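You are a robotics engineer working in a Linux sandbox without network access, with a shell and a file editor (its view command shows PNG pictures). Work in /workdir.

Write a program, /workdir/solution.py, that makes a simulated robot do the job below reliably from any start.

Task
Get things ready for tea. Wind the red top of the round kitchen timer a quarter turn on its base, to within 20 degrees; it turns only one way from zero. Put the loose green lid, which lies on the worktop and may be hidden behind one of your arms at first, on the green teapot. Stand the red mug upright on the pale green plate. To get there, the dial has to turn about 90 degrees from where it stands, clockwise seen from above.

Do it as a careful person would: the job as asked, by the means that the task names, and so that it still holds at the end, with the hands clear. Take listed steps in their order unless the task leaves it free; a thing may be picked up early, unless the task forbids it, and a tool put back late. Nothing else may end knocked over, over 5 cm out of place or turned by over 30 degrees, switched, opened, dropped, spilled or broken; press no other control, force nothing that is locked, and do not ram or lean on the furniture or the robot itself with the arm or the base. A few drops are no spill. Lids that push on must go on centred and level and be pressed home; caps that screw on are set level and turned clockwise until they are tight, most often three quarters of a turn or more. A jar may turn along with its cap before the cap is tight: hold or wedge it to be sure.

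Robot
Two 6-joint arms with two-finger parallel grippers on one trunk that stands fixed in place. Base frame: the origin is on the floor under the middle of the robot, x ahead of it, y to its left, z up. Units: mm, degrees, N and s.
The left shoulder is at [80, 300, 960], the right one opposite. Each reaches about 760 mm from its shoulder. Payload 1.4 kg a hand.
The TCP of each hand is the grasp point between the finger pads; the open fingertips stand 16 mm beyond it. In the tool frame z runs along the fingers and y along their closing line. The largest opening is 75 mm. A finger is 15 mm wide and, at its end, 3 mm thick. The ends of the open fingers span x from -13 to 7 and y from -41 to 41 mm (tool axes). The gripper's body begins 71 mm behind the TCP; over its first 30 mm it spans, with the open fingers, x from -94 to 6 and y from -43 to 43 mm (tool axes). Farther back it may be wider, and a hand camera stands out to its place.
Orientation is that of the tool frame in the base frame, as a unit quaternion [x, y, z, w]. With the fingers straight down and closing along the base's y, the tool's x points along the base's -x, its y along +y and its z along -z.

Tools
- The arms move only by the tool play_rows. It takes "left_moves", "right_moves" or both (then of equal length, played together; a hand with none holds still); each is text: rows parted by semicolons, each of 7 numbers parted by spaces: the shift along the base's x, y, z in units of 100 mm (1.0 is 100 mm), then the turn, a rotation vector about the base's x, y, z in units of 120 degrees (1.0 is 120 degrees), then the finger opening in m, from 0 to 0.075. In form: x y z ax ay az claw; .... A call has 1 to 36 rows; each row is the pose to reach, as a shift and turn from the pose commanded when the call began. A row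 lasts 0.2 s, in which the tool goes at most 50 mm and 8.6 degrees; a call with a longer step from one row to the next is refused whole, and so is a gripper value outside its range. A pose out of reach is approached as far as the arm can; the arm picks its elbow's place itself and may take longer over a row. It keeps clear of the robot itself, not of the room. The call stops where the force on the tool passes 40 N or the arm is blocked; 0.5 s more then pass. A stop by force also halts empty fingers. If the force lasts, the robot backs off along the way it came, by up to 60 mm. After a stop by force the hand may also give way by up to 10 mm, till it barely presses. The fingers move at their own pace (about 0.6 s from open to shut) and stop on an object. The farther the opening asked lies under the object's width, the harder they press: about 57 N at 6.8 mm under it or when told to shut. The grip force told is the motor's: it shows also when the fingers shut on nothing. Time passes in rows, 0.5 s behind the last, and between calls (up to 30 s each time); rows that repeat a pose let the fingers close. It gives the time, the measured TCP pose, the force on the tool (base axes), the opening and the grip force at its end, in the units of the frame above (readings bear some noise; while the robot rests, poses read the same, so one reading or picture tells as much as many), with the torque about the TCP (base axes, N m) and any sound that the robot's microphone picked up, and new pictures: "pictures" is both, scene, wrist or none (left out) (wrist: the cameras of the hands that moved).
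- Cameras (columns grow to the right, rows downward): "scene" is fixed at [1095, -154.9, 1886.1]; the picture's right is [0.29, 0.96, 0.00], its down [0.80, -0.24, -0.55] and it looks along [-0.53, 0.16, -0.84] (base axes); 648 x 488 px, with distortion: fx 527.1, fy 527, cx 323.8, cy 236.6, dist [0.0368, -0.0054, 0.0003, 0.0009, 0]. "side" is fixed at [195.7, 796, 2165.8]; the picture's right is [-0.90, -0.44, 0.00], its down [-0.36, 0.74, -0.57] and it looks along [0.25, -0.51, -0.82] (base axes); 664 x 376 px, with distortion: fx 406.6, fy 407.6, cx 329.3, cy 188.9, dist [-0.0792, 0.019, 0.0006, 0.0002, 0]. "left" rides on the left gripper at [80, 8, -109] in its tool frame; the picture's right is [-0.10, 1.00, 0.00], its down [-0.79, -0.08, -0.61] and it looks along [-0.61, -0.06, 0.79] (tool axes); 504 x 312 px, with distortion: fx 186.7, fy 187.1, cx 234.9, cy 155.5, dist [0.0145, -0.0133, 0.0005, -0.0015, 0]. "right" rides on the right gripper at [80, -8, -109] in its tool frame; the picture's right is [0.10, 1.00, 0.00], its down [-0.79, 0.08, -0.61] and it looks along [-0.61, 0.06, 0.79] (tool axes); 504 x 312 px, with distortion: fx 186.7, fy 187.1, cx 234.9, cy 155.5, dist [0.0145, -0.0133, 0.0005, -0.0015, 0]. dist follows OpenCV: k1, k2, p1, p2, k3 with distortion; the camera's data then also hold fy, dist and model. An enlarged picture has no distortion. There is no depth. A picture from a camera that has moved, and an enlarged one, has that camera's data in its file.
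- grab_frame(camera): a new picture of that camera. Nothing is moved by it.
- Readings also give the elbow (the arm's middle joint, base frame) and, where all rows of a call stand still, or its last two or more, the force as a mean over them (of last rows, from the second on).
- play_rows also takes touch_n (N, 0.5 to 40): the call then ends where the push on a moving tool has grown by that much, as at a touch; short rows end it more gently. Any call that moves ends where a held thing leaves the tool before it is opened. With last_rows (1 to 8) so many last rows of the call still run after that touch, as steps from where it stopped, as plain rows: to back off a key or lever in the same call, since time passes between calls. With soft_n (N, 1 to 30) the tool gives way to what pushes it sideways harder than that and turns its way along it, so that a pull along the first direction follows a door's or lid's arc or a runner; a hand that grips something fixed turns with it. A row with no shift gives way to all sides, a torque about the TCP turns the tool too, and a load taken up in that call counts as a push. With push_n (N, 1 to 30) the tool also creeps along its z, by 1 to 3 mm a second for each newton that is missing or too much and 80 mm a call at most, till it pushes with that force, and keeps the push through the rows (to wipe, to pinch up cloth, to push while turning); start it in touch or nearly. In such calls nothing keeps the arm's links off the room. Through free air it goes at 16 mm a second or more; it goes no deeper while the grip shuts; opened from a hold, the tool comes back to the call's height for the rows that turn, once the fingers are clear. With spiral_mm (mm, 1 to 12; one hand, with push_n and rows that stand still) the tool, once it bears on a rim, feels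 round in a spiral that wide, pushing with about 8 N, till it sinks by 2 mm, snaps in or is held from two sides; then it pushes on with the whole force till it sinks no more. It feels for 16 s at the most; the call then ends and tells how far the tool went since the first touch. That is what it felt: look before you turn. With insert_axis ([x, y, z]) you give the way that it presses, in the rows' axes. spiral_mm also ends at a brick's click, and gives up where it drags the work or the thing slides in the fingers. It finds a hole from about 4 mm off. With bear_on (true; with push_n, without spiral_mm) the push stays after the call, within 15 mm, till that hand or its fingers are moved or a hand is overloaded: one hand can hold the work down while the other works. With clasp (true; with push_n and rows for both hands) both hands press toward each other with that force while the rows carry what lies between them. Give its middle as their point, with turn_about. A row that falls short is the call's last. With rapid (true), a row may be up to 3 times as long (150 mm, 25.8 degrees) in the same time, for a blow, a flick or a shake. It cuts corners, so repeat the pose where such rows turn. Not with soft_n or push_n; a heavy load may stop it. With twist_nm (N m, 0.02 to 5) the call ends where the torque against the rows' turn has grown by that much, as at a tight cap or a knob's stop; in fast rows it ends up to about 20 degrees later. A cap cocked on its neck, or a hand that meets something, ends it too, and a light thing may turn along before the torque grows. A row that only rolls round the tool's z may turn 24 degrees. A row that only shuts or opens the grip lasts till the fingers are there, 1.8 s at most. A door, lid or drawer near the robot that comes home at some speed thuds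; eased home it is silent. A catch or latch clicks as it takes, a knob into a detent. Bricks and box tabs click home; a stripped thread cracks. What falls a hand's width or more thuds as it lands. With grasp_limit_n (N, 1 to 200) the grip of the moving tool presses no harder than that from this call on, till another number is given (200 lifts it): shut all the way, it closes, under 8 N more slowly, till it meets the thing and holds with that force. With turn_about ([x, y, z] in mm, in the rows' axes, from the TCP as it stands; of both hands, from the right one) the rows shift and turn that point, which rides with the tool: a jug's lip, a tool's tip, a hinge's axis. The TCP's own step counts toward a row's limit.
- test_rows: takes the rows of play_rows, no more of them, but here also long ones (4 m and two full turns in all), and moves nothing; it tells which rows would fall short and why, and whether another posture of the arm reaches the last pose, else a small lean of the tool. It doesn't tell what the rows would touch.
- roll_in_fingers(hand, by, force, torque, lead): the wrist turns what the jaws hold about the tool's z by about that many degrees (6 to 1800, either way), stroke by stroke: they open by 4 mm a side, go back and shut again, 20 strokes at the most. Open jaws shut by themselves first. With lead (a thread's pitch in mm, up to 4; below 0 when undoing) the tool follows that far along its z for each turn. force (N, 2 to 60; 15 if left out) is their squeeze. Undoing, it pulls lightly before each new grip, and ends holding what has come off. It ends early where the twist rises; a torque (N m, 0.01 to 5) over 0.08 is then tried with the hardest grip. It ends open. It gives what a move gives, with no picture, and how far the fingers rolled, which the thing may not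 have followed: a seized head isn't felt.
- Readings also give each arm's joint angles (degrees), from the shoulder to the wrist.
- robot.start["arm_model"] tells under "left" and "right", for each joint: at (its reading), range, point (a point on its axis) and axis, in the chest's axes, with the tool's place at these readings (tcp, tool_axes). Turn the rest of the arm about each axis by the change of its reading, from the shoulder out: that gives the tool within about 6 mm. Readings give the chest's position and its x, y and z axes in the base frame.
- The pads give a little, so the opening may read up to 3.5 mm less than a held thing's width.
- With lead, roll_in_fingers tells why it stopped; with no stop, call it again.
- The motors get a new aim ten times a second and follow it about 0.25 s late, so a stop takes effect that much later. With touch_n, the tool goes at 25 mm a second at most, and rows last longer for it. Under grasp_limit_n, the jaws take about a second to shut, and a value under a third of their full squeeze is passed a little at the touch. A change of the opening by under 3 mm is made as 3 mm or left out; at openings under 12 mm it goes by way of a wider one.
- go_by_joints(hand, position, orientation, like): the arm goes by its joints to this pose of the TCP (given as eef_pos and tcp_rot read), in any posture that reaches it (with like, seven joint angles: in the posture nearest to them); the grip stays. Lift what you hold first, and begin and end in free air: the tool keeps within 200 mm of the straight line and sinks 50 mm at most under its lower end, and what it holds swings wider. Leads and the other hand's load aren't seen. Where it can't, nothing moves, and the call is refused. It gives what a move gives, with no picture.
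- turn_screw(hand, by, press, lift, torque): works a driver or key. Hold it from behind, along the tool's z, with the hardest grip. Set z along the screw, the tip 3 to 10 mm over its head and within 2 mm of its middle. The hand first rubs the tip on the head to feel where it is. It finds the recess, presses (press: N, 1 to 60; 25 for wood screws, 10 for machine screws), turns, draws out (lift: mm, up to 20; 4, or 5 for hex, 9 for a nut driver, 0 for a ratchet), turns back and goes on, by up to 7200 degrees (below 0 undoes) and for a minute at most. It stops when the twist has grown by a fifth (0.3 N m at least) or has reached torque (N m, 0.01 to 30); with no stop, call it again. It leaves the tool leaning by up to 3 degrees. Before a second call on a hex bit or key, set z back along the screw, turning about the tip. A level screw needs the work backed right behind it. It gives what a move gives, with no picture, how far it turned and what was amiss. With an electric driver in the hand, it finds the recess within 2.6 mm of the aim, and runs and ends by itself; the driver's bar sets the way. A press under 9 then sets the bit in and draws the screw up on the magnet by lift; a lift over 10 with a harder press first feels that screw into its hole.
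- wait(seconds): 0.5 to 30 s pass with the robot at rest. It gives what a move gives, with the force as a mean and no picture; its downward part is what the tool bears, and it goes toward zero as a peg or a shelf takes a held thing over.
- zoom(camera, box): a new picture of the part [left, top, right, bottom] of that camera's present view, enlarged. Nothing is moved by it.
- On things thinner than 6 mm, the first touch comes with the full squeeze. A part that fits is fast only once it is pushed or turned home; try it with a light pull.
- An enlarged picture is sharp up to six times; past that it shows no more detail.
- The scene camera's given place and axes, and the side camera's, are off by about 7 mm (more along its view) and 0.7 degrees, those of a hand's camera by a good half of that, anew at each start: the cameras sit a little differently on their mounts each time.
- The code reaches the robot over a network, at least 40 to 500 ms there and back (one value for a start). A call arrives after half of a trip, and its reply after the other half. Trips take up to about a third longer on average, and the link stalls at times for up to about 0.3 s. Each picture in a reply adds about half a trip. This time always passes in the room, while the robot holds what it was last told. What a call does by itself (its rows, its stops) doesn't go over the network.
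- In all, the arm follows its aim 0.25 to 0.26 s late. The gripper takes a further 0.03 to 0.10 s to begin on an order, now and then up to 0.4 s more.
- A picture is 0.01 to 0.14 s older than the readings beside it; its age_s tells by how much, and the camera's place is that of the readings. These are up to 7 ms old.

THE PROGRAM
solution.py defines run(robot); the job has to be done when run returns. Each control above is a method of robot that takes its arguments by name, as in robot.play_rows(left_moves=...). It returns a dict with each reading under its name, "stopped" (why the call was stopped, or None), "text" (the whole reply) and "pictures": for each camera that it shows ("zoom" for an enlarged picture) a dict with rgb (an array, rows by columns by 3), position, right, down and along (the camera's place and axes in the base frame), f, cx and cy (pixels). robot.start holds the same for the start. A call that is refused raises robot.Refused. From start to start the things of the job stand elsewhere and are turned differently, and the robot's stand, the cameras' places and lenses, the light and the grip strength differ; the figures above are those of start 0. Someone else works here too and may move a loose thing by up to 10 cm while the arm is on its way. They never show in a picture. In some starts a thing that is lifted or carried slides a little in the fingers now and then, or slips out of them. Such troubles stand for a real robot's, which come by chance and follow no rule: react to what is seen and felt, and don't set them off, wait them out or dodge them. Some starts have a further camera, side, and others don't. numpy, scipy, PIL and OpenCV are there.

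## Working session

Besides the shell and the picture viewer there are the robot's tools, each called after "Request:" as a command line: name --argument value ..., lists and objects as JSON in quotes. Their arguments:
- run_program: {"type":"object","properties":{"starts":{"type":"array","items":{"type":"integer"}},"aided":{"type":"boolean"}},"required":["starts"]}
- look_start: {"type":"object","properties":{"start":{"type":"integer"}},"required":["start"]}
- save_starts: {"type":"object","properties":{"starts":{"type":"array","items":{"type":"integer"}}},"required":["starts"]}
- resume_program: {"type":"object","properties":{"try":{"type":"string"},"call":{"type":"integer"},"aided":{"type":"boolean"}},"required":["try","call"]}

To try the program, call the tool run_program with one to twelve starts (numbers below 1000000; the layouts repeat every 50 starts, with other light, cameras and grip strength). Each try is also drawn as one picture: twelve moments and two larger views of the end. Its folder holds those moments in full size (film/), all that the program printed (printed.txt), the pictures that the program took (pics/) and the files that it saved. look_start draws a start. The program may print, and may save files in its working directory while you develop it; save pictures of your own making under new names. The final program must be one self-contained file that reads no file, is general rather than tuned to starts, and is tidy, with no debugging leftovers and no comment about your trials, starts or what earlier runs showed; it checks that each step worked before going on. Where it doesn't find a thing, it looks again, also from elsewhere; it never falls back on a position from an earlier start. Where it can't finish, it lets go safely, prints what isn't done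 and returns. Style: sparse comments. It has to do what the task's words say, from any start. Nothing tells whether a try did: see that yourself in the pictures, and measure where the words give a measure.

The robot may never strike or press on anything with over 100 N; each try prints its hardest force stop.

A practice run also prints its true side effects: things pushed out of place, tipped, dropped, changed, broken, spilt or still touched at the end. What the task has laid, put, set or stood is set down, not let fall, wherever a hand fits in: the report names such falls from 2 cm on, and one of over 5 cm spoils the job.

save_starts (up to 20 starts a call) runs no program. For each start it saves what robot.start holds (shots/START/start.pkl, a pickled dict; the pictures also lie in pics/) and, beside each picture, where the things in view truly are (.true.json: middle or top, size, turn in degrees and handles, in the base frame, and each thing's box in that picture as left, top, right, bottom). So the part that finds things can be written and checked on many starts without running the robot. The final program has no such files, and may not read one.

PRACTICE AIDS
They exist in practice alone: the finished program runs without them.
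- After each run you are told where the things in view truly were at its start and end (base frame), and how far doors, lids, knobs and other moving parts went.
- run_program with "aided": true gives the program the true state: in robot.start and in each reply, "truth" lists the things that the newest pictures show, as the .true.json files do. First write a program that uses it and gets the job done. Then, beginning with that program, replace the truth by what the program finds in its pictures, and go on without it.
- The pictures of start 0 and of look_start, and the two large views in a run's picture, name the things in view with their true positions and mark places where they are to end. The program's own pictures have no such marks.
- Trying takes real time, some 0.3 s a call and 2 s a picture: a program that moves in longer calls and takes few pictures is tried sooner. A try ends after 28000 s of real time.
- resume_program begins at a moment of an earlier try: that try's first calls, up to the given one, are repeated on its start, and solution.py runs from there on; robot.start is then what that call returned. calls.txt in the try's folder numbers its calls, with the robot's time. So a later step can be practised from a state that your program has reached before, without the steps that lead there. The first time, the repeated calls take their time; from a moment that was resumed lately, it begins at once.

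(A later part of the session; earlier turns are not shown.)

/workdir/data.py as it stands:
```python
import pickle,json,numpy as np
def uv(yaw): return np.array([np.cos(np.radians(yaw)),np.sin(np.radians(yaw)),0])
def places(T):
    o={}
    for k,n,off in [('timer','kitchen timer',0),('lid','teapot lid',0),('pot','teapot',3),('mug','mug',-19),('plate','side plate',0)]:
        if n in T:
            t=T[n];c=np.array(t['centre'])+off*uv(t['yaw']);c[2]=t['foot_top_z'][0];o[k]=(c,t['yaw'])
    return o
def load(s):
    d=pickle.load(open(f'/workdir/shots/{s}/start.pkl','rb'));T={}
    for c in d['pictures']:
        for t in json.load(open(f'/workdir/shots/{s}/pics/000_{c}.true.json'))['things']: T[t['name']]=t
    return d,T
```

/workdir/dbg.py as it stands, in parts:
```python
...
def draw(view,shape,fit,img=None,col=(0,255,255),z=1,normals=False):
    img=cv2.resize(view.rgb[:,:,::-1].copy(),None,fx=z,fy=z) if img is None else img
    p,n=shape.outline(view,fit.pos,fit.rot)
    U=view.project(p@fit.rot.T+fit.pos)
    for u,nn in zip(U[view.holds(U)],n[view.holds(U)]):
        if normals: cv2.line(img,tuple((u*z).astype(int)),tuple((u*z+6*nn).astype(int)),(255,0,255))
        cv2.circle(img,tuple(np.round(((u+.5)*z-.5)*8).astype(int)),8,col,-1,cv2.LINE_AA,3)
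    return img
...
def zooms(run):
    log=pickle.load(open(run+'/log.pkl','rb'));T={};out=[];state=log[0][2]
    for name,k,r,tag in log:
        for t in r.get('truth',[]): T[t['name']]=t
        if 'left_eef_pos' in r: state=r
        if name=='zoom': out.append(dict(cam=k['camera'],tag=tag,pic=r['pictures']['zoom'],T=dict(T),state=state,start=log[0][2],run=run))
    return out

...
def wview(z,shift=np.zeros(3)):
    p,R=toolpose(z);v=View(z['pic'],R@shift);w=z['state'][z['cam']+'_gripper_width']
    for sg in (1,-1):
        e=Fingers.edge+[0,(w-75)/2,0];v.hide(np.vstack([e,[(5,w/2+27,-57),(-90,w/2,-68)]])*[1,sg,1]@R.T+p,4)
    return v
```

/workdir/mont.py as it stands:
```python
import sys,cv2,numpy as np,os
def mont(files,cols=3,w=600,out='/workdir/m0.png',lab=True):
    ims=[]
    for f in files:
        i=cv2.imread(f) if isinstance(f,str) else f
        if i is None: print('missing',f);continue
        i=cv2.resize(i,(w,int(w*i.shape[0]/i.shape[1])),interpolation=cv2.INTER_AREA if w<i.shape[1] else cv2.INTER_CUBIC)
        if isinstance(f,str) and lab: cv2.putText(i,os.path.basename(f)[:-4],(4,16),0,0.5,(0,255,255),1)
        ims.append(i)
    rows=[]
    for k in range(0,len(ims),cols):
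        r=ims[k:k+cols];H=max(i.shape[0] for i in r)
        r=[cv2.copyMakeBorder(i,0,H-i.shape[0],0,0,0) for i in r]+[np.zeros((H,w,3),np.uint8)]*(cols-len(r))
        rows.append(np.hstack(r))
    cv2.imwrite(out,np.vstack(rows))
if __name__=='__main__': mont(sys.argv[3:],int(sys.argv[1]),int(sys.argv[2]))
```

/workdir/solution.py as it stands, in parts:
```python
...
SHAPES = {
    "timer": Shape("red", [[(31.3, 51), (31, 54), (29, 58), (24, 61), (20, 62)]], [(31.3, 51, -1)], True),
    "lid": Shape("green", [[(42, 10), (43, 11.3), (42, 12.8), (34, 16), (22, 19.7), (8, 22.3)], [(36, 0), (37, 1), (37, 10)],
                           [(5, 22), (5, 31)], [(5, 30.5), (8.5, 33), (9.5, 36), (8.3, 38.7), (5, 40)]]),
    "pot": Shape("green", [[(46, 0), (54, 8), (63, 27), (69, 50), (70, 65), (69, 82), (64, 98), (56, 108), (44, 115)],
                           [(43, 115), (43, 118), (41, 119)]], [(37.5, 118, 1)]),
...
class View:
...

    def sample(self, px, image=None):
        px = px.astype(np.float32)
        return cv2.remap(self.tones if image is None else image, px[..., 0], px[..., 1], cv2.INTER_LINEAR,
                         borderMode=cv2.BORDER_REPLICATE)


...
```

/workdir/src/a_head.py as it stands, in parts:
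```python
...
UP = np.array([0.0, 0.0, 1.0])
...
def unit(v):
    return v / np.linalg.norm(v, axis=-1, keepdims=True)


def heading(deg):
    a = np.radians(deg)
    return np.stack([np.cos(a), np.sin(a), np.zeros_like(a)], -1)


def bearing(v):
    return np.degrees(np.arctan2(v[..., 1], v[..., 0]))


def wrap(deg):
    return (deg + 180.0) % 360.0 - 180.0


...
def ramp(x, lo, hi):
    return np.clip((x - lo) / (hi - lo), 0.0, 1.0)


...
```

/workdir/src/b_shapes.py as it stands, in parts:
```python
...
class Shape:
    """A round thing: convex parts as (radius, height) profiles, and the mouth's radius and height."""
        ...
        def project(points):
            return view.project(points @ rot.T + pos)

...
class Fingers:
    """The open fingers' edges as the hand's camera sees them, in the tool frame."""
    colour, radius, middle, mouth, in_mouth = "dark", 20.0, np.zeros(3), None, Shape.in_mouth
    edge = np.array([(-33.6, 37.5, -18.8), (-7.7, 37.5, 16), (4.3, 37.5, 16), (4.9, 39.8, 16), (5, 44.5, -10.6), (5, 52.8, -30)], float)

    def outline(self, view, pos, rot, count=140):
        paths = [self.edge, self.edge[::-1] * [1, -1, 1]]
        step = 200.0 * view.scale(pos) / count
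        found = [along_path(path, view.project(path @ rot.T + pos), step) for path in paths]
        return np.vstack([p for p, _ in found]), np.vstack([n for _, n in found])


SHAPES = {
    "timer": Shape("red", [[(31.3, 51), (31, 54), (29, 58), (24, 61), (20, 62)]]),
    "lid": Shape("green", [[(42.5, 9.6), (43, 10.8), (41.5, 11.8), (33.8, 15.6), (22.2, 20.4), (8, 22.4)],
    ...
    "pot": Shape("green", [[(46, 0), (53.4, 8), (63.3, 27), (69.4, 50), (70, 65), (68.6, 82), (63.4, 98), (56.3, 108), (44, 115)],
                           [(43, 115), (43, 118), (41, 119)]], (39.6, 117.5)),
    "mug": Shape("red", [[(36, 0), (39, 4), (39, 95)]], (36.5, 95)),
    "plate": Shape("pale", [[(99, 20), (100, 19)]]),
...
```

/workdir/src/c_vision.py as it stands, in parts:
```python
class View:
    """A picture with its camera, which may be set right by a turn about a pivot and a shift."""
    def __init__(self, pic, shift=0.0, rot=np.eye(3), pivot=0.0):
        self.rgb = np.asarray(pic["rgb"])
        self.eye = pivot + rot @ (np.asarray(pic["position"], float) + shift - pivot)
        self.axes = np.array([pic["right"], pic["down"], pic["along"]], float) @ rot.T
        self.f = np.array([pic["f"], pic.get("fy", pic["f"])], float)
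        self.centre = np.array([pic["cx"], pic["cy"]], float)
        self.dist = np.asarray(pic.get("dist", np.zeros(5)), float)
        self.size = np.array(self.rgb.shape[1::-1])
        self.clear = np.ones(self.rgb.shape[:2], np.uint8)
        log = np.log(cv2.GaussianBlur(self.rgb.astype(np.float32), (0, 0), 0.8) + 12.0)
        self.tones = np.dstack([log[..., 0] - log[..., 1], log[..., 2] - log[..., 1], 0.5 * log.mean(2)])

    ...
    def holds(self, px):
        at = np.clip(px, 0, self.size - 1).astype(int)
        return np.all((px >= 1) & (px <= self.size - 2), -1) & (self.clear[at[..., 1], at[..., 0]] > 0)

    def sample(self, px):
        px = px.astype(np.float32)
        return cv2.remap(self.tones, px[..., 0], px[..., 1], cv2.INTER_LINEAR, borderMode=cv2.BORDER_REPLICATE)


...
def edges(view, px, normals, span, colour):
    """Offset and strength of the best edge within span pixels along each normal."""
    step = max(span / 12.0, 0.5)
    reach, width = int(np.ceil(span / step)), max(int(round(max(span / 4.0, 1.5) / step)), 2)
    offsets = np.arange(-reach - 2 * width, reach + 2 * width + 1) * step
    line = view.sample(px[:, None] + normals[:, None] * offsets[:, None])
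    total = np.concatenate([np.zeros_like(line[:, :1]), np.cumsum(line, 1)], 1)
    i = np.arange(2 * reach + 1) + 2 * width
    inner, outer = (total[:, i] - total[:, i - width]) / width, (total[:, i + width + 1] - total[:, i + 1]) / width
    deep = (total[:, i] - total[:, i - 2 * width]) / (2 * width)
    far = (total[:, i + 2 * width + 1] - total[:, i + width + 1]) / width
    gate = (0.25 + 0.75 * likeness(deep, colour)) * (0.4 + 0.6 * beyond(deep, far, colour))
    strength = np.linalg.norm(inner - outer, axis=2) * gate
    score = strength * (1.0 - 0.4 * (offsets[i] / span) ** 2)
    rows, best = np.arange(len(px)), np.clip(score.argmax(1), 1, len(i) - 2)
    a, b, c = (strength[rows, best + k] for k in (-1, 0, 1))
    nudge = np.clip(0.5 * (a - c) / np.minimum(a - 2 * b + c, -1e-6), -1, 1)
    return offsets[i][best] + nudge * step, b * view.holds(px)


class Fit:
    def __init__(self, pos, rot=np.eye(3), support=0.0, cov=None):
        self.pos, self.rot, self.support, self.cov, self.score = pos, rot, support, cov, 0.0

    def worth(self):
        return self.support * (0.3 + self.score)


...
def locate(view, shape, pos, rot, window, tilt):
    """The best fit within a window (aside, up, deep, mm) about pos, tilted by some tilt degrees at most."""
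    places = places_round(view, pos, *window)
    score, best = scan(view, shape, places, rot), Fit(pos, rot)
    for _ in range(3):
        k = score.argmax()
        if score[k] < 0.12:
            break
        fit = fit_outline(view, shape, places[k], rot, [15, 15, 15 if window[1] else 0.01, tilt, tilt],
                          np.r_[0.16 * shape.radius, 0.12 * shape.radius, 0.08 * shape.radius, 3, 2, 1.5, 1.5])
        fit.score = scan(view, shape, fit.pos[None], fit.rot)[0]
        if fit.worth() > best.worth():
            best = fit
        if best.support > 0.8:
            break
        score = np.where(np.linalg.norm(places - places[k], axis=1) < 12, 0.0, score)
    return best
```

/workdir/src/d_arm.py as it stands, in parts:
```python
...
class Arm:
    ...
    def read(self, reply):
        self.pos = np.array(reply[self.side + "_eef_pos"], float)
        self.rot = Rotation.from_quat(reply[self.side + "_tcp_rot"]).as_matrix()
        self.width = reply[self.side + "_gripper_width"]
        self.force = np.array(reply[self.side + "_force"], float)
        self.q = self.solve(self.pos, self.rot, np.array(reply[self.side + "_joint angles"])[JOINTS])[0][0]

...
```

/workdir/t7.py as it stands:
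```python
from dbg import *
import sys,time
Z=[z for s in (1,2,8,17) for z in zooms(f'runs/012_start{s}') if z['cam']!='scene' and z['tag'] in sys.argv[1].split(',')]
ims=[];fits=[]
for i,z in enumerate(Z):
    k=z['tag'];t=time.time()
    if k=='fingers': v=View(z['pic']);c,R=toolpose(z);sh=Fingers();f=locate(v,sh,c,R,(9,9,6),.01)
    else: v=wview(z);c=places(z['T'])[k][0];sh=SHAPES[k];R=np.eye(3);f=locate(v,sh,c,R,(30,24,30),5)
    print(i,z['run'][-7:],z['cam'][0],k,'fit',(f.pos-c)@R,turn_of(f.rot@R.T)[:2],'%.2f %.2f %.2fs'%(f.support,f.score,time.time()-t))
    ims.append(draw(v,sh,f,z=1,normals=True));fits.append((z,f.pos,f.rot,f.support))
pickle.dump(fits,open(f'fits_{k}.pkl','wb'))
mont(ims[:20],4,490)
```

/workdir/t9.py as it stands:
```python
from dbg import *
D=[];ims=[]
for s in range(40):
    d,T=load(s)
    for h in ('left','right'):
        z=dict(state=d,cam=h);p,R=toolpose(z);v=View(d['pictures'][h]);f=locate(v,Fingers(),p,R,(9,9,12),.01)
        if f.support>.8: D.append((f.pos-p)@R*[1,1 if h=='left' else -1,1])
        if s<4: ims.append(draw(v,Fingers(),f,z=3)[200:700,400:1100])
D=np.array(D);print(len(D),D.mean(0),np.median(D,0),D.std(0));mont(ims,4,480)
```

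View /workdir/m0.png

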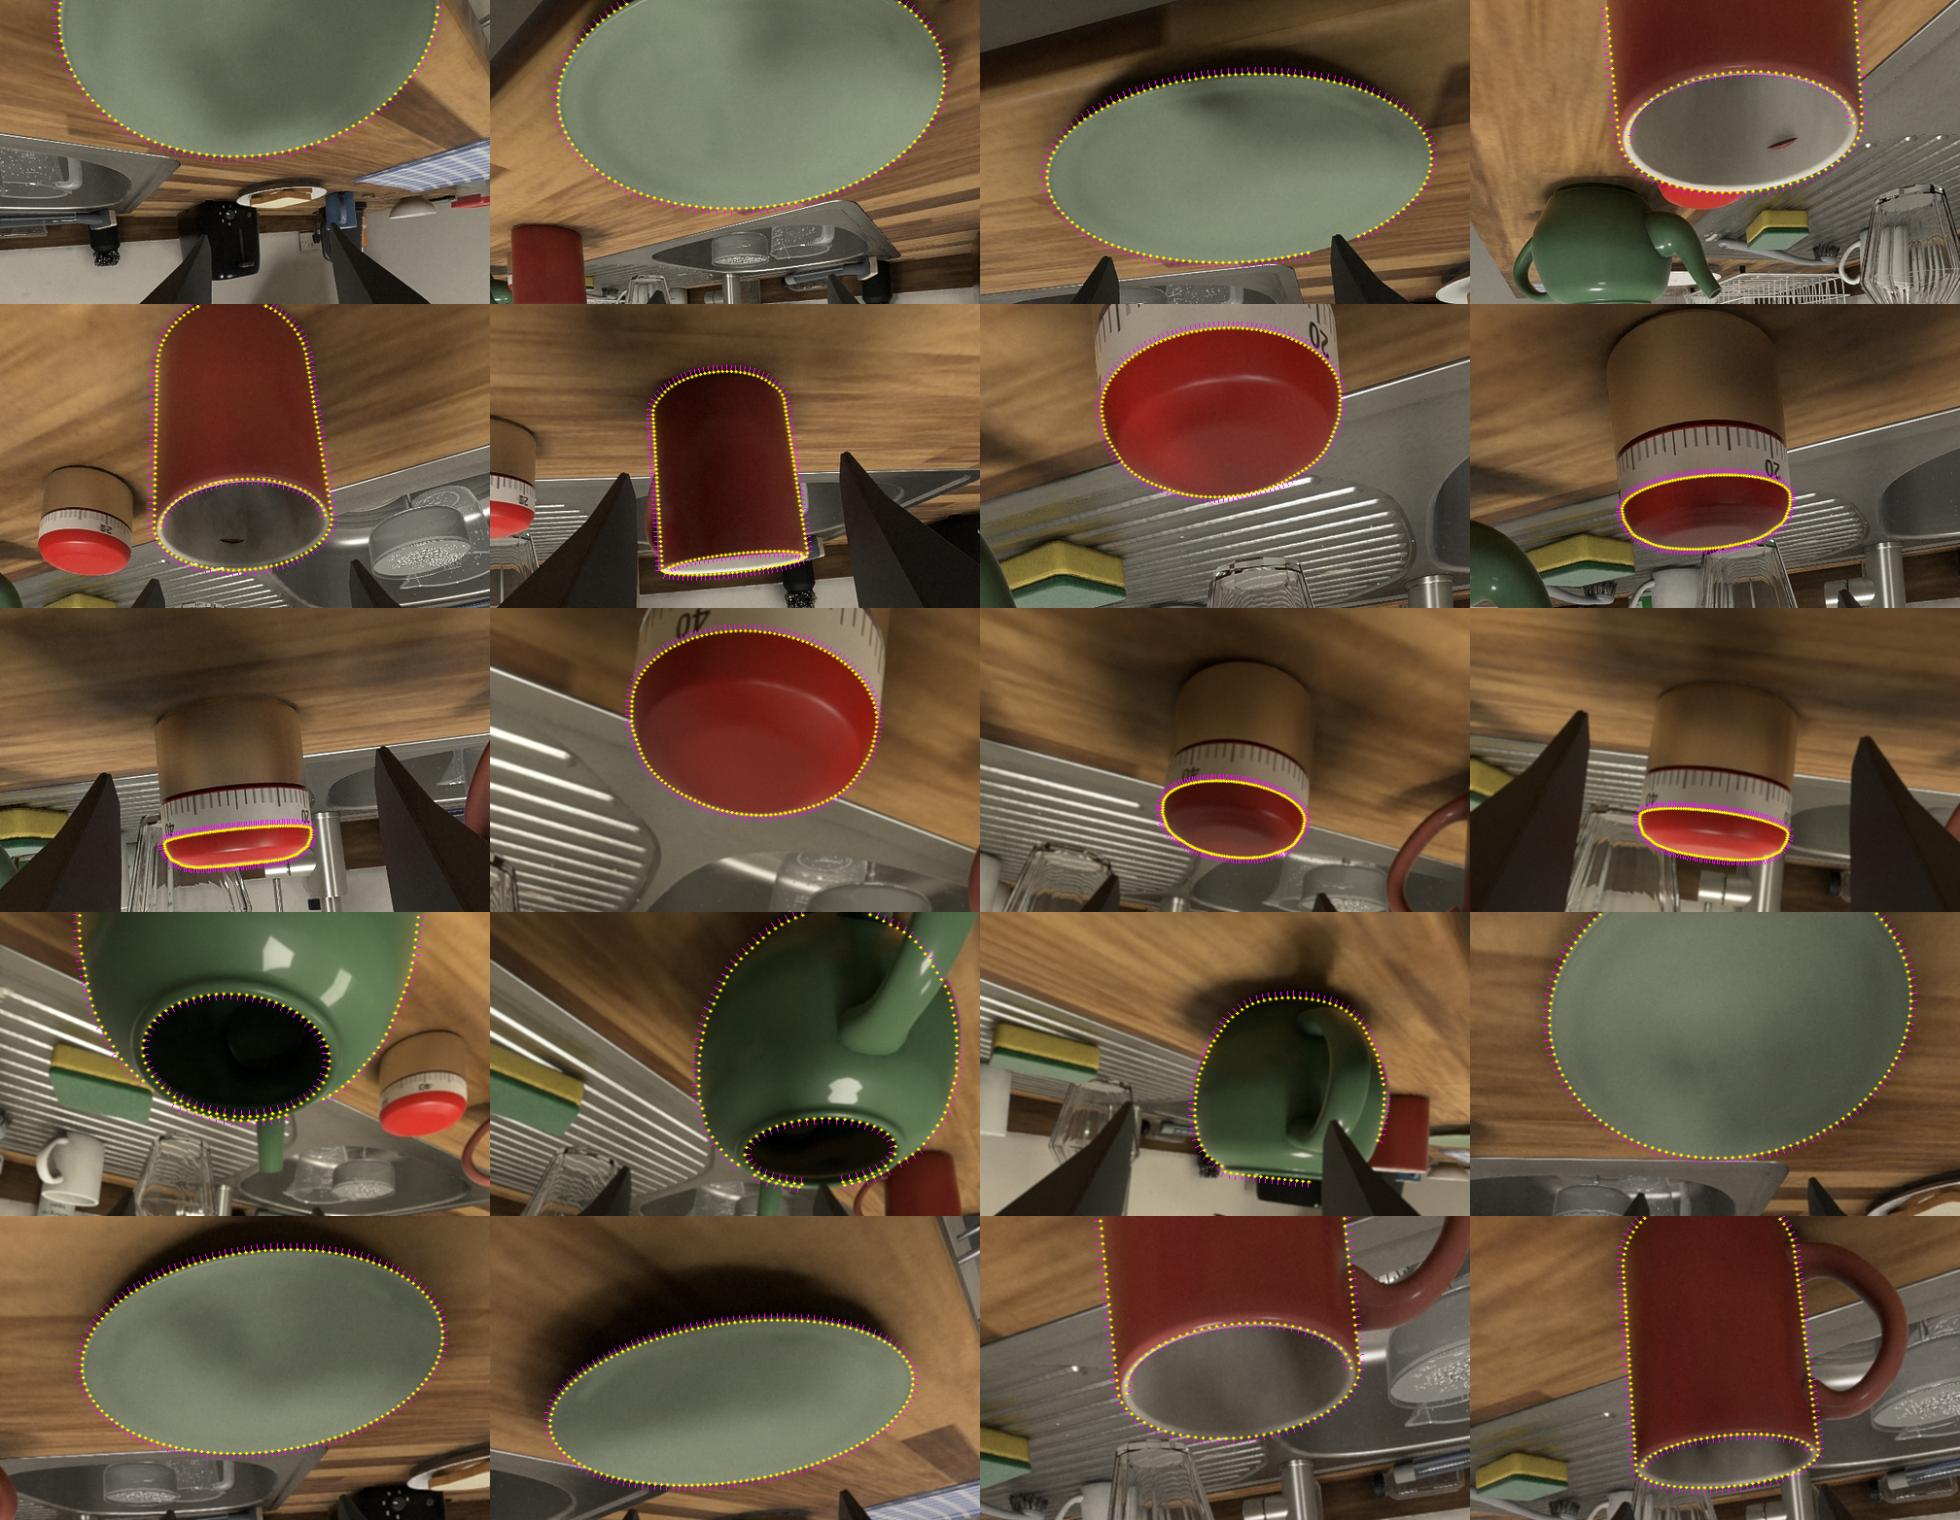

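```bash
cd /workdir && python3 - <<'E'
s=open('/workdir/src/b_shapes.py').read()
s=s.replace("[(-33.6, 37.5, -18.8), (-7.7, 37.5, 16), (4.3, 37.5, 16), (4.9, 39.8, 16), (5, 44.5, -10.6), (5, 52.8, -30)], float)","[(-31.2, 37.5, -21.8), (-5.3, 37.5, 13), (6.7, 37.5, 13), (7.3, 39.8, 13), (7.4, 44.5, -13.6),\n                     (7.4, 52.8, -33)])")
s=s.replace("[[(36, 0), (39, 4), (39, 95)]]","[[(36, 0), (39, 4), (39, 93), (37.5, 95)]]")
open('/workdir/src/b_shapes.py','w').write(s)
E
for k in mug timer pot plate; do python3 t7.py $k >/dev/null; done
python3 prof.py mug 0.3 "[1,4,7]"; python3 prof.py timer 0.3 "[0,9]"; python3 prof.py pot 0.3 "[1,8,9,23]";  python3 prof.py plate 0.3 "[2,1]"
cat > t10.py <<'E'
from dbg import *
fits=pickle.load(open('fits_timer.pkl','rb'));ims=[]
for z,pos,rot,sup in fits:
    v=wview(z);yaw=z['T']['kitchen timer']['yaw']
    a=np.arange(0,360,.25)+yaw;h=np.arange(56,18,-.25)
    P=(31*heading(a))[None]+h[:,None,None]*UP
    px=v.project(P@rot.T+pos).astype(np.float32);im=cv2.remap(v.rgb[:,:,::-1].copy(),px[...,0],px[...,1],cv2.INTER_LINEAR)
    vis=(unit(v.eye-pos-P[0])*heading(a)).sum(1)>.15
    im[:,~vis]=0;im[~v.holds(px)]=0;ims.append(im)
mont(ims[1::1][:11],1,1440)
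E
python3 t10.py
```

```text
0 0.61 1 0.71 2 0.73 3 0.72 4 0.75 5 0.75 [[(35.0, 0.0), (37.4, 3.1), (39.0, 93.4), (36.9, 95.0)]] [37.8 94.9]
0 0.97 1 0.99 2 0.99 3 0.99 4 0.99 5 0.99 [[(31.3, 50.9), (30.8, 52.8), (28.4, 58.0), (23.9, 60.0), (19.9, 62.0)]] []
0 0.61 1 0.62 2 0.62 3 0.62 4 0.62 5 0.62 [[(46.0, -0.0), (53.0, 8.2), (63.1, 27.1), (69.5, 50.0), (70.0, 65.0), (68.2, 81.9), (63.3, 98.3), (56.5, 107.9), (44.0, 114.9)], [(43.0, 115.0), (42.9, 118.1), (41.1, 119.0)]] [ 40.  117.3]
0 0.96 1 0.96 2 0.96 3 0.96 4 0.96 5 0.96 [[(99.4, 20.0), (100.0, 19.3)]] []
```

View /workdir/m0.png

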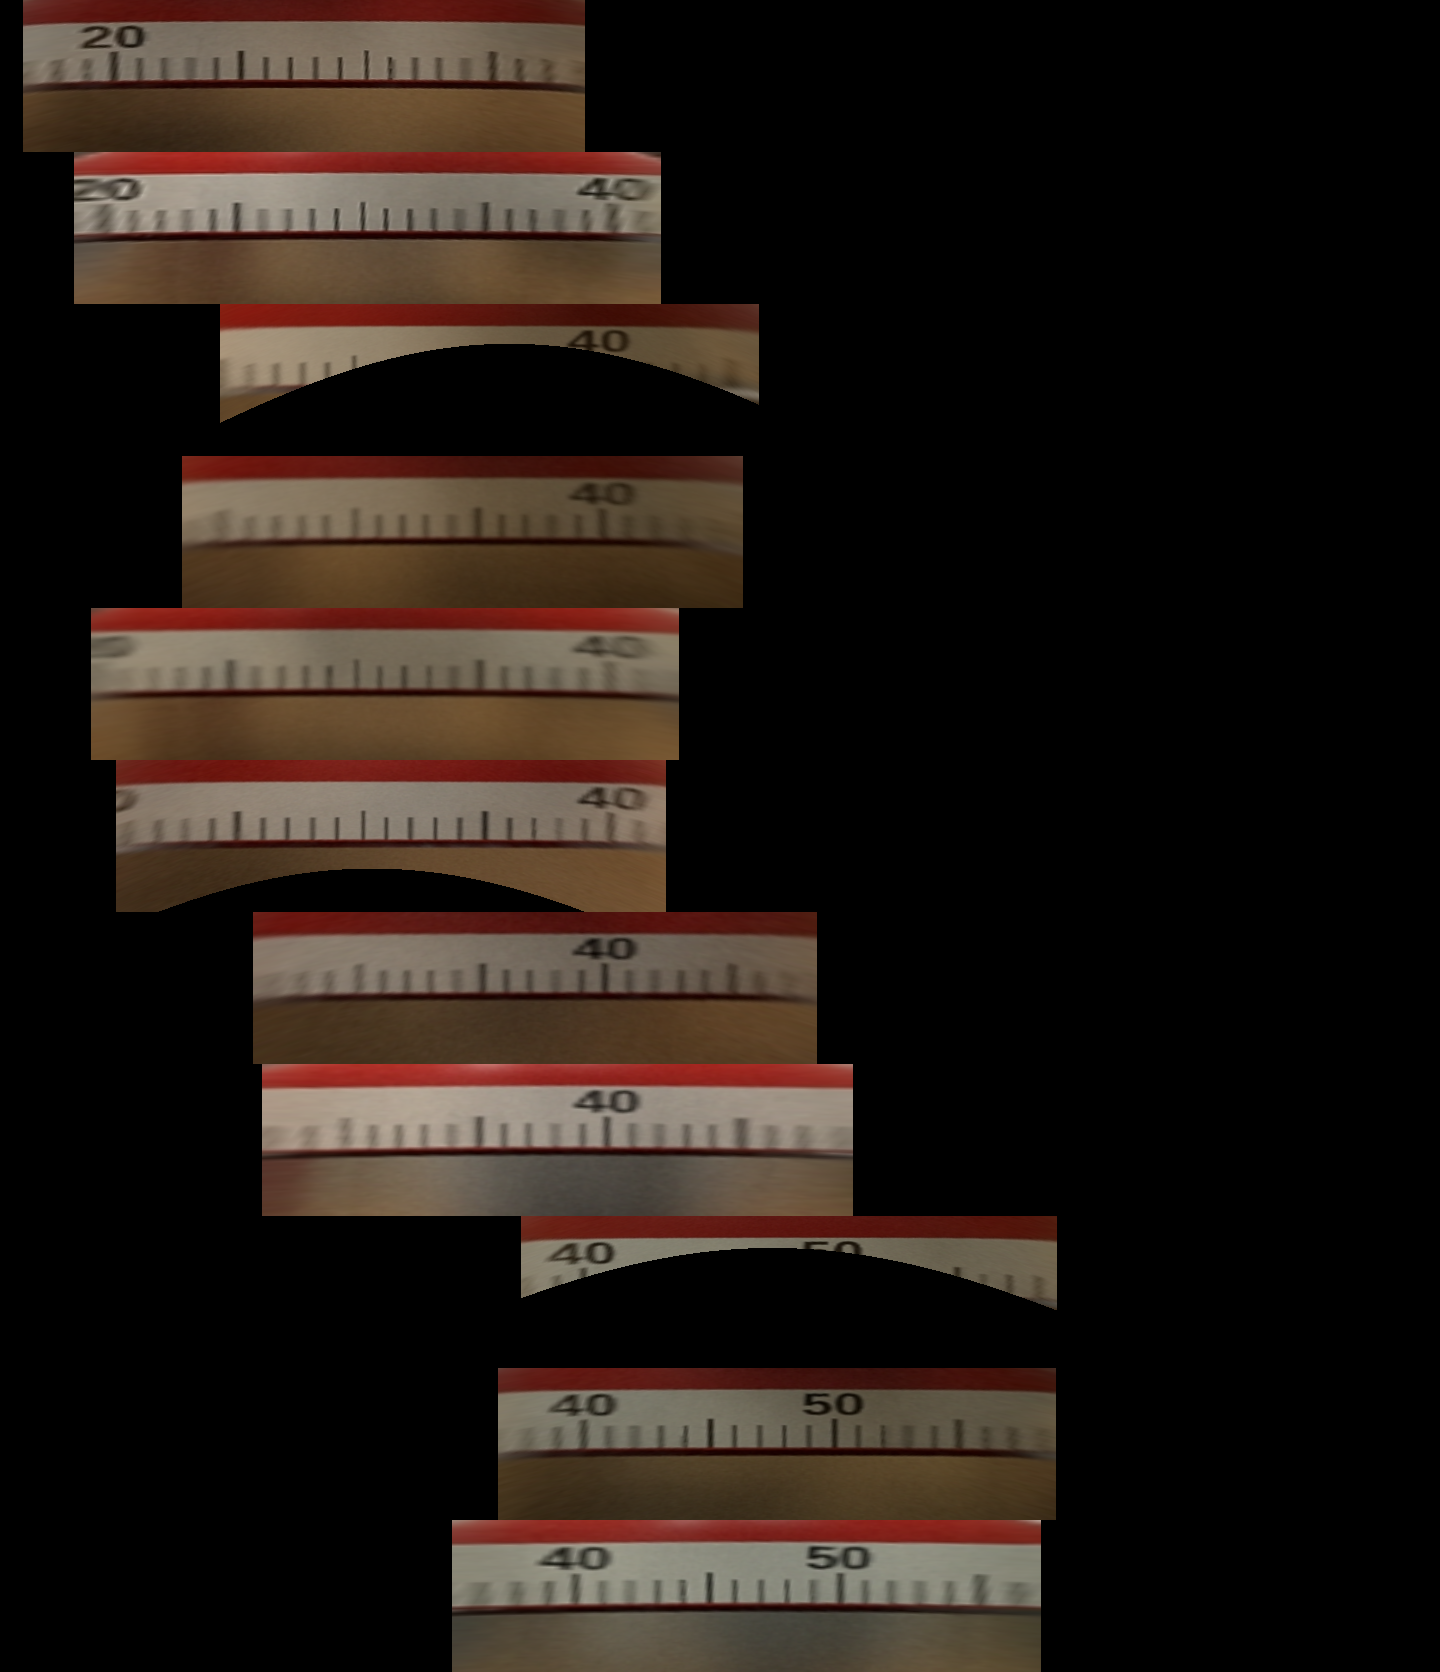

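```bash
cd /workdir && cat > t8.py <<'E'
from dbg import *
log={n:(p,s,T) for n,p,s,T in pickle.load(open('runs/011_start0/log.pkl','rb'))}
p,s,T=log['w_timer'];v=View(p);c=places(T)['timer'][0];sh=SHAPES['timer']
f=locate(v,sh,c,np.eye(3),(30,24,30),5)
im=draw(v,sh,f,z=4);im=draw(v,Shape('red',[[(31,0),(31,34)]]),f,im,(255,255,0),z=4);ims=[im[:900,600:1550]]
z,pos,rot,_=pickle.load(open('fits_timer.pkl','rb'))[2];v=View(z['pic']);f=Fit(pos,rot)
im=draw(v,sh,f,z=4);im=draw(v,Shape('red',[[(31,0),(31,34)]]),f,im,(255,255,0),z=4);ims.append(im[250:1150,500:1450])
mont(ims,2,950)
E
python3 t8.py
```

```text
(no output)
```

View /workdir/m0.png

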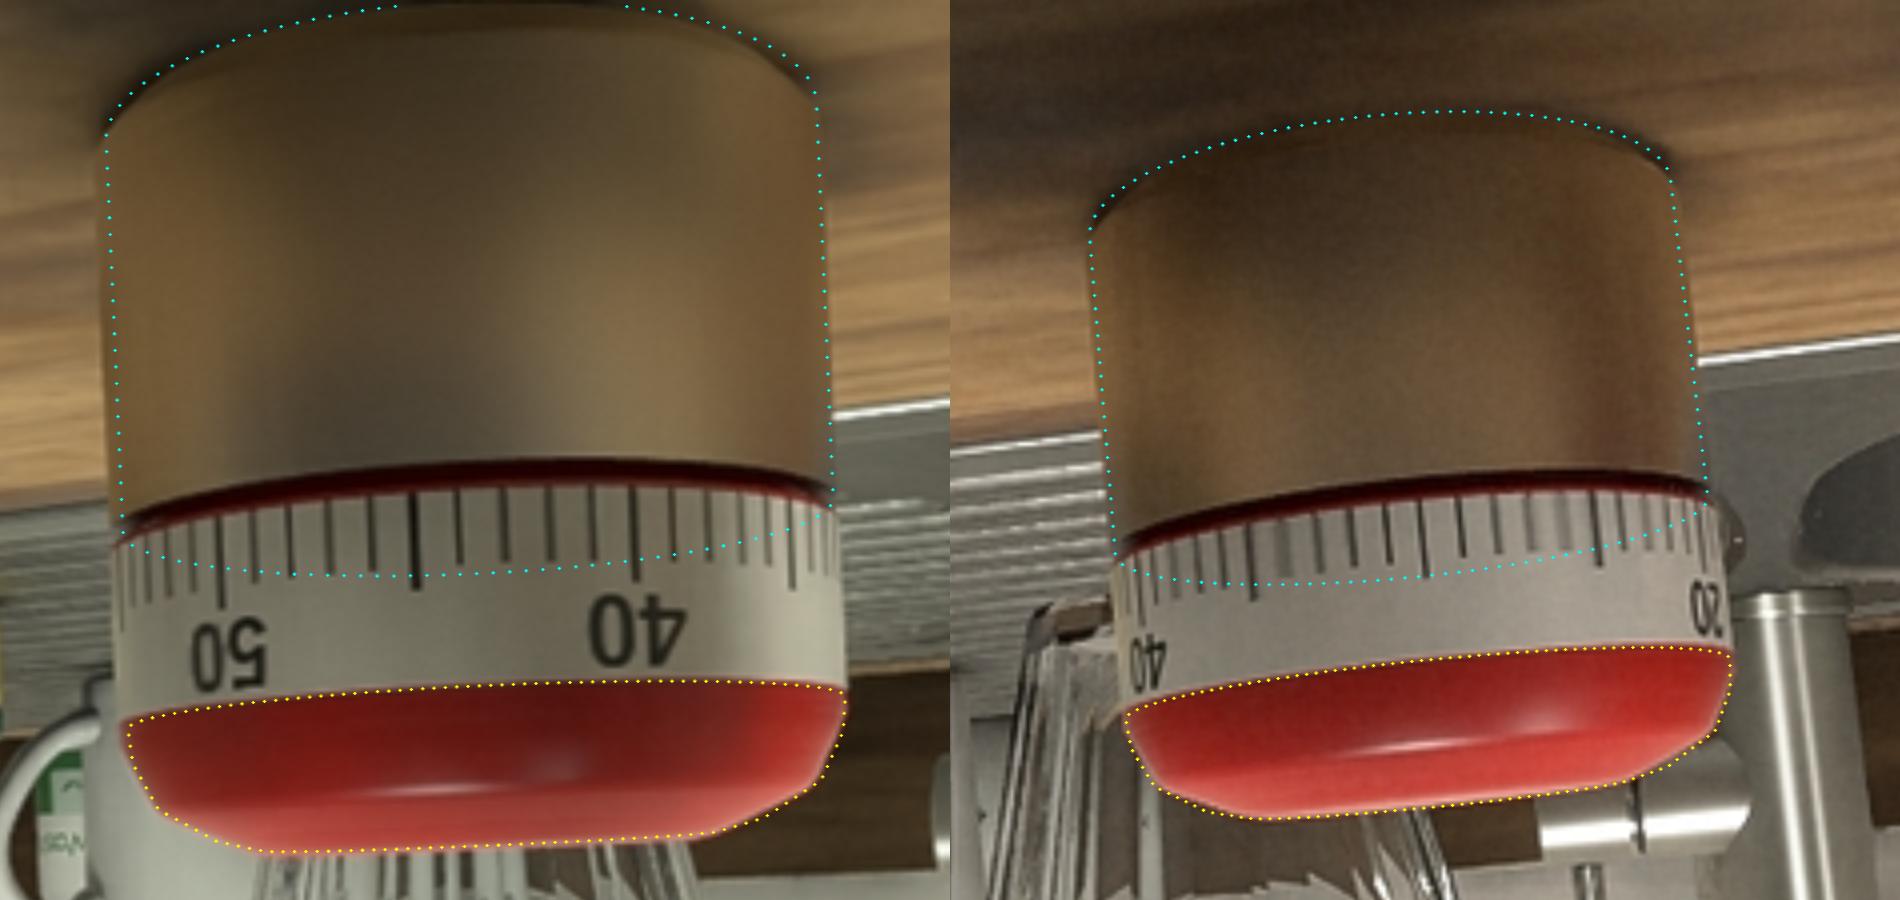

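```bash
cd /workdir && python3 - <<'E'
s=open('/workdir/src/b_shapes.py').read()
s=s.replace("[[(31.3, 51), (31, 54), (29, 58), (24, 61), (20, 62)]]","[[(30.4, 50.7), (29.9, 52.6), (27.6, 57.6), (23.2, 59.6), (19.3, 61.5)]]")
s=s.replace("[[(36, 0), (39, 4), (39, 93), (37.5, 95)]], (36.5, 95)","[[(34.8, 0), (37.2, 3), (38.8, 93.4), (36.8, 95)]], (37.6, 94.9)")
s=s.replace("(39.6, 117.5)","(39.8, 117.3)")
open('/workdir/src/b_shapes.py','w').write(s)
E
cat >> src/c_vision.py <<'E'


def unroll(view, fit, heights):
    """The timer's side at these heights and every degree of bearing, and how well each degree shows."""
    out = heading(np.arange(360.0))
    points = (31.3 * out + heights[:, None, None] * UP) @ fit.rot.T + fit.pos
    px = view.project(points)
    facing = (unit((view.eye - points[0]) * [1, 1, 0]) * out).sum(1)
    return view.sample(px), ramp(facing, 0.25, 0.6) * view.holds(px).all(0)


def printed_scale():
    """The numbers and long ticks on the dial, by height and degree. The 30 is lost in the label's seam."""
    scale = np.zeros((20, 360), np.float32)
    scale[15:, ::30] = 0.7
    for minutes in (0, 10, 20, 40, 50):
        ink = cv2.putText(np.zeros((100, 200), np.uint8), str(minutes), (10, 80), cv2.FONT_HERSHEY_SIMPLEX, 2.5, 255, 7)
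        x, y, w, h = cv2.boundingRect(ink)
        half = 4 * len(str(minutes))
        number = cv2.resize(ink[y:y + h, x:x + w], (2 * half - 1, 12), interpolation=cv2.INTER_AREA)
        scale[2:14, 6 * minutes + np.arange(1 - half, half)] = number / 255
    return scale


def read_dial(view, fit):
    """For each bearing, how well the picture agrees with the dial's zero pointing there."""
    def smooth(band):
        return cv2.GaussianBlur(np.tile(band, 3), (0, 0), 1.0)[:, 360:720]

    tones, shows = unroll(view, fit, 50.2 - 0.5 * np.arange(20))
    light = tones[..., 2]
    paper = cv2.medianBlur(np.tile(cv2.dilate(np.percentile(light, 80, axis=0)[None].astype(np.float32), np.ones((1, 7))), 3), 5)
    ink = smooth(np.maximum(paper[:, 360:720] - light, 0.0))[2:]
    ink -= (ink * shows).sum(1, keepdims=True) / (shows.sum() + 1e-6)
    scale = smooth(printed_scale())[2:]
    scales = np.stack([np.roll(scale, k, 1) for k in range(360)])
    scales -= (scales * shows).sum(2, keepdims=True) / (shows.sum() + 1e-6)
    spread = np.sqrt((scales ** 2 * shows).sum((1, 2)) * (ink ** 2 * shows).sum())
    return (scales * ink * shows).sum((1, 2)) / (spread + 1e-6)


def read_mark(view, fit):
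    """For each bearing, how much a thin red line stands out on the base, and how well it would show."""
    tones, shows = unroll(view, fit, np.linspace(24.0, 30.0, 7))
    red = np.median(tones[..., 0] + 0.5 * tones[..., 1], axis=0)
    beside = np.maximum(np.roll(red, 6), np.roll(red, -6))
    return (red - beside) * (shows > 0.3), shows
E
cat > t10.py <<'E'
from dbg import *
import sys
Z=[z for r in sys.argv[1:] for z in zooms(r) if z['tag']=='timer'];ims=[]
for z in Z:
    c=places(z['T'])['timer'][0];sh=SHAPES['timer'];zero=z['T']['kitchen timer']['yaw']-90
    if z['cam'] in ('left','right'): v=wview(z);f=locate(v,sh,c,np.eye(3),(30,24,30),5)
    else: v=View(z['pic']);f=locate(v,sh,c,np.eye(3),(30,0,30),.01)
    d=read_dial(v,f);k=d.argmax();o=d[np.abs(wrap(np.arange(360)-k))>20].max();m,sw=read_mark(v,f);j=m.argmax()
    print(z['run'][-7:],z['cam'],f.pos-c,'%.2f'%f.support,'dial err %.0f %.2f next %.2f'%(wrap(k-zero+z['T']['dial']['now']),d[k],o),'| mark err %.0f %.2f shows %.1f'%(wrap(j-zero),m[j],sw[int(zero)%360]))
    if z['cam']=='scene': ims.append(draw(v,sh,f))
mont(ims,4,490)
E
python3 t10.py runs/012_*
```

```text
_start1 scene [ -6.78 -21.17  -0.  ] 1.00 dial err -1 0.63 next 0.57 | mark err -2 0.76 shows 1.0
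_start1 left [ 1.54 -3.18  8.97] 1.00 dial err -116 0.66 next 0.60 | mark err 8 -0.00 shows 0.0
_start1 left [-0.64 -4.76  8.84] 1.00 dial err 1 0.69 next 0.52 | mark err -148 0.01 shows 0.0
_start1 left [-6.46 -4.45  9.33] 0.97 dial err -3 0.62 next 0.40 | mark err 147 0.03 shows 0.0
_start1 right [-0.85  7.49  7.54] 1.00 dial err 79 0.29 next 0.29 | mark err 8 -0.00 shows 0.0
_start1 right [0.68 6.71 7.14] 1.00 dial err -2 0.78 next 0.50 | mark err -127 0.01 shows 0.0
_start1 right [-1.47  1.88  7.29] 0.99 dial err -3 0.73 next 0.44 | mark err 147 0.01 shows 0.0
start17 scene [-6.43 -4.04  0.  ] 0.50 dial err 1 0.64 next 0.59 | mark err 0 0.57 shows 1.0
start17 left [-8.58  4.95  3.7 ] 0.98 dial err 106 0.46 next 0.46 | mark err -6 -0.00 shows 0.0
start17 left [-7.92  4.48  4.99] 1.00 dial err -2 0.46 next 0.43 | mark err -168 0.02 shows 0.0
start17 left [-10.28  -5.06   2.95] 1.00 dial err -5 0.75 next 0.48 | mark err 167 0.02 shows 0.0
_start2 scene [6.21 9.39 0.  ] 0.56 dial err 0 0.73 next 0.63 | mark err 1 0.73 shows 1.0
_start2 left [ 5.59 -7.17 11.77] 1.00 dial err -1 0.58 next 0.39 | mark err -134 0.01 shows 0.0
_start2 left [ 7.69 -8.36 12.22] 1.00 dial err 0 0.79 next 0.51 | mark err -138 0.02 shows 0.0
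_start2 left [ 9.51 -7.32 19.57] 0.99 dial err 1 0.87 next 0.60 | mark err 168 0.02 shows 0.0
_start8 scene [ 3.3  -0.16  0.  ] 0.65 dial err -1 0.74 next 0.60 | mark err -178 0.02 shows 0.0
_start8 left [-7.24 -7.14  7.27] 1.00 dial err -180 0.58 next 0.52 | mark err 121 0.00 shows 0.0
_start8 left [-7.03 -5.08  7.06] 0.97 dial err -2 0.70 next 0.67 | mark err -120 0.01 shows 0.0
_start8 left [-3.82 -7.72 10.07] 0.97 dial err -2 0.90 next 0.79 | mark err -82 0.02 shows 0.0
```

View /workdir/m0.png

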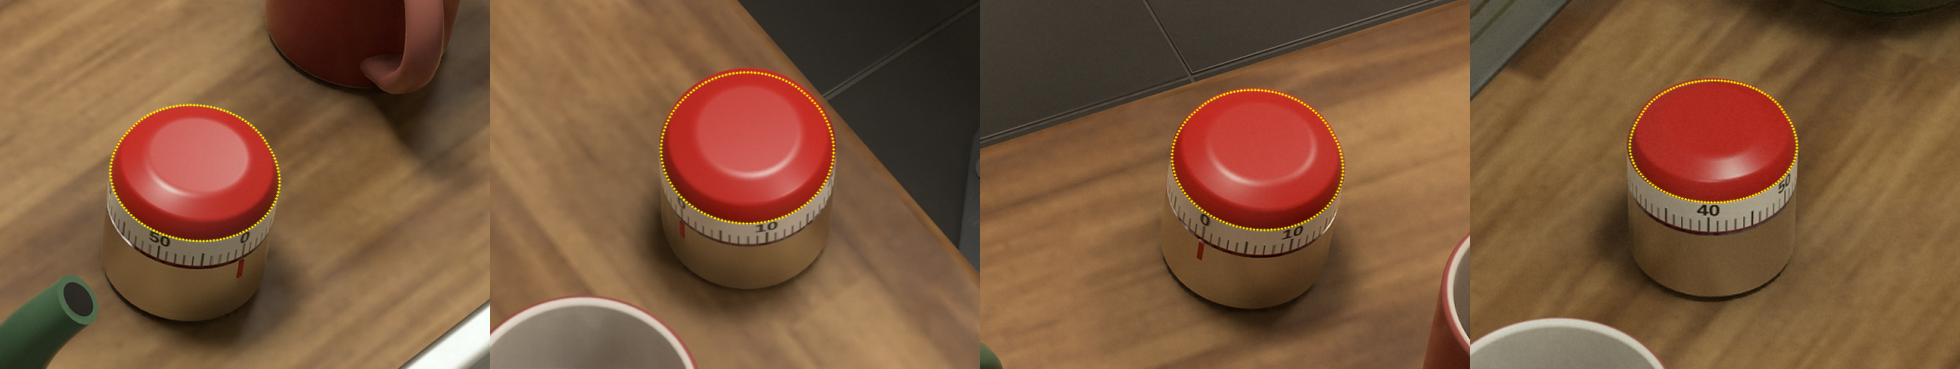

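```bash
cd /workdir && python3 - <<'E'
s=open('/workdir/src/c_vision.py').read()
i=s.index("    rows, best = np.arange(len(px)), np.clip(score.argmax(1)");j=s.index("class Fit:")
s=s[:i]+'''    best = score.argmax(1)
    close = offsets[i][best, None] + np.linspace(-1, 1, 9) * max(2.5, 1.5 * step)
    rgb = view.sample(px[:, None] + normals[:, None] * close[..., None], view.rgb)
    slope = np.maximum((np.diff(rgb, axis=1) * (rgb[:, -1:] - rgb[:, :1])).sum(2), 1e-3) ** 2
    return (slope * (close[:, 1:] + close[:, :-1])).sum(1) / (2 * slope.sum(1)), strength[np.arange(len(px)), best]


'''+s[j:]
s=s.replace('''    def sample(self, px):
        px = px.astype(np.float32)
        return cv2.remap(self.tones, px[..., 0], px[..., 1], cv2.INTER_LINEAR, borderMode=cv2.BORDER_REPLICATE)''','''    def sample(self, px, image=None):
        image, px = self.tones if image is None else image, px.astype(np.float32)
        return cv2.remap(image, px[..., 0], px[..., 1], cv2.INTER_LINEAR, borderMode=cv2.BORDER_REPLICATE)''')
s=s.replace('self.rgb = np.asarray(pic["rgb"])','self.rgb = np.asarray(pic["rgb"], np.float32)').replace("self.rgb.astype(np.float32), (0, 0)","self.rgb, (0, 0)")
s=s.replace("[15, 15, 15 if window[1] else 0.01, tilt, tilt]","[15, 15, 15, tilt, tilt]")
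open('/workdir/src/c_vision.py','w').write(s)
s=open('/workdir/dbg.py').read()
s=s.replace("view.rgb[:,:,::-1].copy()","view.rgb[:,:,::-1].astype(np.uint8)")
open('/workdir/dbg.py','w').write(s)
E
python3 t9.py; for k in mug timer pot plate lid fingers; do python3 t7.py $k >/dev/null; done
python3 prof.py mug 0.3 "[1,4,7]"; python3 prof.py timer 0.3 "[0,9]"; python3 prof.py pot 0.3 "[1,8,9,23]";  python3 prof.py lid 0.3 "[2,25]"; python3 prof.py fingers 0.3 "[1,4,5,7,8,11,12,15]" | head -1
cat > t11.py <<'E'
from dbg import *
import sys
# tick spacing against the fit, and scale in fixed cameras
for z in [z for r in sys.argv[1:] for z in zooms(r)]:
    k=z['tag']
    if k=='fingers' or (k!='timer' and z['cam']!='scene'): continue
    c=places(z['T'])[k][0];sh=SHAPES[k]
    if z['cam'] in ('left','right'): v=wview(z);f=locate(v,sh,c,np.eye(3),(30,24,30),5)
    else: v=View(z['pic']);f=locate(v,sh,c,np.eye(3),(30,0,30),.01)
    s=''
    if k=='timer':
        t,sw=unroll(v,f,np.arange(37.,40.1,.5));L=t[...,2].mean(0);L=(L-np.convolve(np.tile(L,3),np.ones(7)/7,'same')[360:720])*sw**2
        a=wrap(np.arange(360)-bearing(v.eye-f.pos));P=np.arange(5.4,6.8,.01);s='period %.2f'%P[np.abs(np.exp(2j*np.pi*a/P[:,None])@L).argmax()] if sw.sum()>60 else ''
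    print(z['run'][-7:],z['cam'],k,f.pos-c,'%.2f'%f.support,s)
E
python3 t11.py runs/012_*
```

```text
80 [-0.04 -0.13  0.85] [ 0.06 -0.1   0.64] [3.75 2.57 4.38]
0 0.72 1 0.73 2 0.73 3 0.73 4 0.73 5 0.74 [[(32.9, 0.0), (37.2, 3.3), (38.8, 93.4), (36.6, 95.0)]] [37.4 95.2]
0 0.99 1 0.99 2 0.99 3 0.99 4 0.99 5 0.99 [[(30.4, 50.4), (30.2, 52.0), (27.5, 57.6), (23.2, 59.5), (19.2, 61.5)]] []
0 0.65 1 0.63 2 0.63 3 0.65 4 0.65 5 0.65 [[(45.8, 0.0), (53.3, 8.1), (63.4, 27.0), (70.0, 49.9), (70.0, 65.0), (68.5, 81.9), (63.4, 98.5), (56.5, 107.8), (43.9, 114.9)], [(43.0, 115.0), (42.9, 118.1), (41.0, 119.0)]] [ 40.  117.2]
0 0.87 1 0.88 2 0.89 3 0.89 4 0.9 5 0.9 [[(43.0, 9.5), (43.0, 10.5), (41.3, 11.4), (33.7, 15.5), (22.3, 20.4), (8.0, 22.7)], [(5.1, 22.0), (4.8, 31.0)], [(5.2, 30.3), (8.8, 33.4), (9.6, 36.2), (8.2, 40.0), (5.1, 40.0)]] []
0 0.98 1 0.98 2 0.98 3 0.99 4 0.99 5 0.99 6 0.99 7 0.99 [[-30.7, 37.5, -22.2], [-5.1, 37.5, 13.0], [7.1, 37.5, 13.0], [7.7, 40.0, 13.0], [7.4, 45.1, -13.4], [7.4, 53.3, -32.8]] [[-1.56  1.94  2.32]
_start1 scene timer [ -5.8  -22.34   1.72] 1.00 period 5.81
_start1 scene lid [-13.47 -13.22  -5.32] 1.00 
_start1 scene pot [-25.72  -4.55 -26.74] 0.66 
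_start1 scene mug [ -5.04 -23.82  -1.41] 0.86 
_start1 scene plate [-14.99 -10.31 -21.65] 0.61 
_start1 left timer [ 1.3  -3.11  9.18] 0.99 
_start1 left timer [-1.23 -4.45  9.12] 0.97 period 5.76
_start1 left timer [-6.8  -4.38  9.19] 0.99 period 5.67
_start1 right timer [-1.25  7.31  7.7 ] 1.00 
_start1 right timer [-0.31  6.24  7.58] 0.99 period 5.80
_start1 right timer [-3.16  1.8   7.2 ] 1.00 period 5.71
start17 scene timer [ 1.47  6.83 22.95] 1.00 period 5.83
start17 scene lid [-2.23  4.47 13.24] 0.98 
start17 scene pot [ -6.19 -10.96  -7.02] 0.60 
start17 scene mug [-2.63  3.93 13.  ] 0.76 
start17 scene plate [-8.85 -4.34 -3.06] 0.96 
start17 left timer [-8.95  4.86  3.92] 0.98 
start17 left timer [-8.43  4.19  5.24] 1.00 period 5.75
start17 left timer [-11.62  -5.36   2.87] 1.00 period 5.71
_start2 scene timer [16.78  2.14 16.23] 1.00 period 5.78
_start2 scene lid [ 5.19 10.51 -1.84] 1.00 
_start2 scene pot [ -5.81  13.31 -18.9 ] 0.68 
_start2 scene mug [10.48  5.38 11.05] 0.80 
_start2 scene plate [ 2.7  14.22 -4.45] 0.88 
_start2 left timer [ 5.27 -6.73 11.95] 1.00 period 5.74
_start2 left timer [ 6.67 -8.2  12.6 ] 0.99 period 5.74
_start2 left timer [ 7.56 -6.86 19.2 ] 0.96 period 5.93
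_start8 scene timer [-5.61 14.87 16.2 ] 1.00 period 5.81
_start8 scene lid [1.1  9.77 2.95] 0.96 
_start8 scene pot [ 14.34 -17.72 -16.22] 0.57 
_start8 scene mug [-2.9   5.98 11.87] 0.75 
_start8 scene plate [ 4.24 -1.34  1.75] 0.97 
_start8 left timer [-7.78 -7.19  7.51] 1.00 
_start8 left timer [-7.61 -5.02  7.35] 0.98 period 5.74
_start8 left timer [-5.08 -7.31  9.91] 0.97 period 5.98
```

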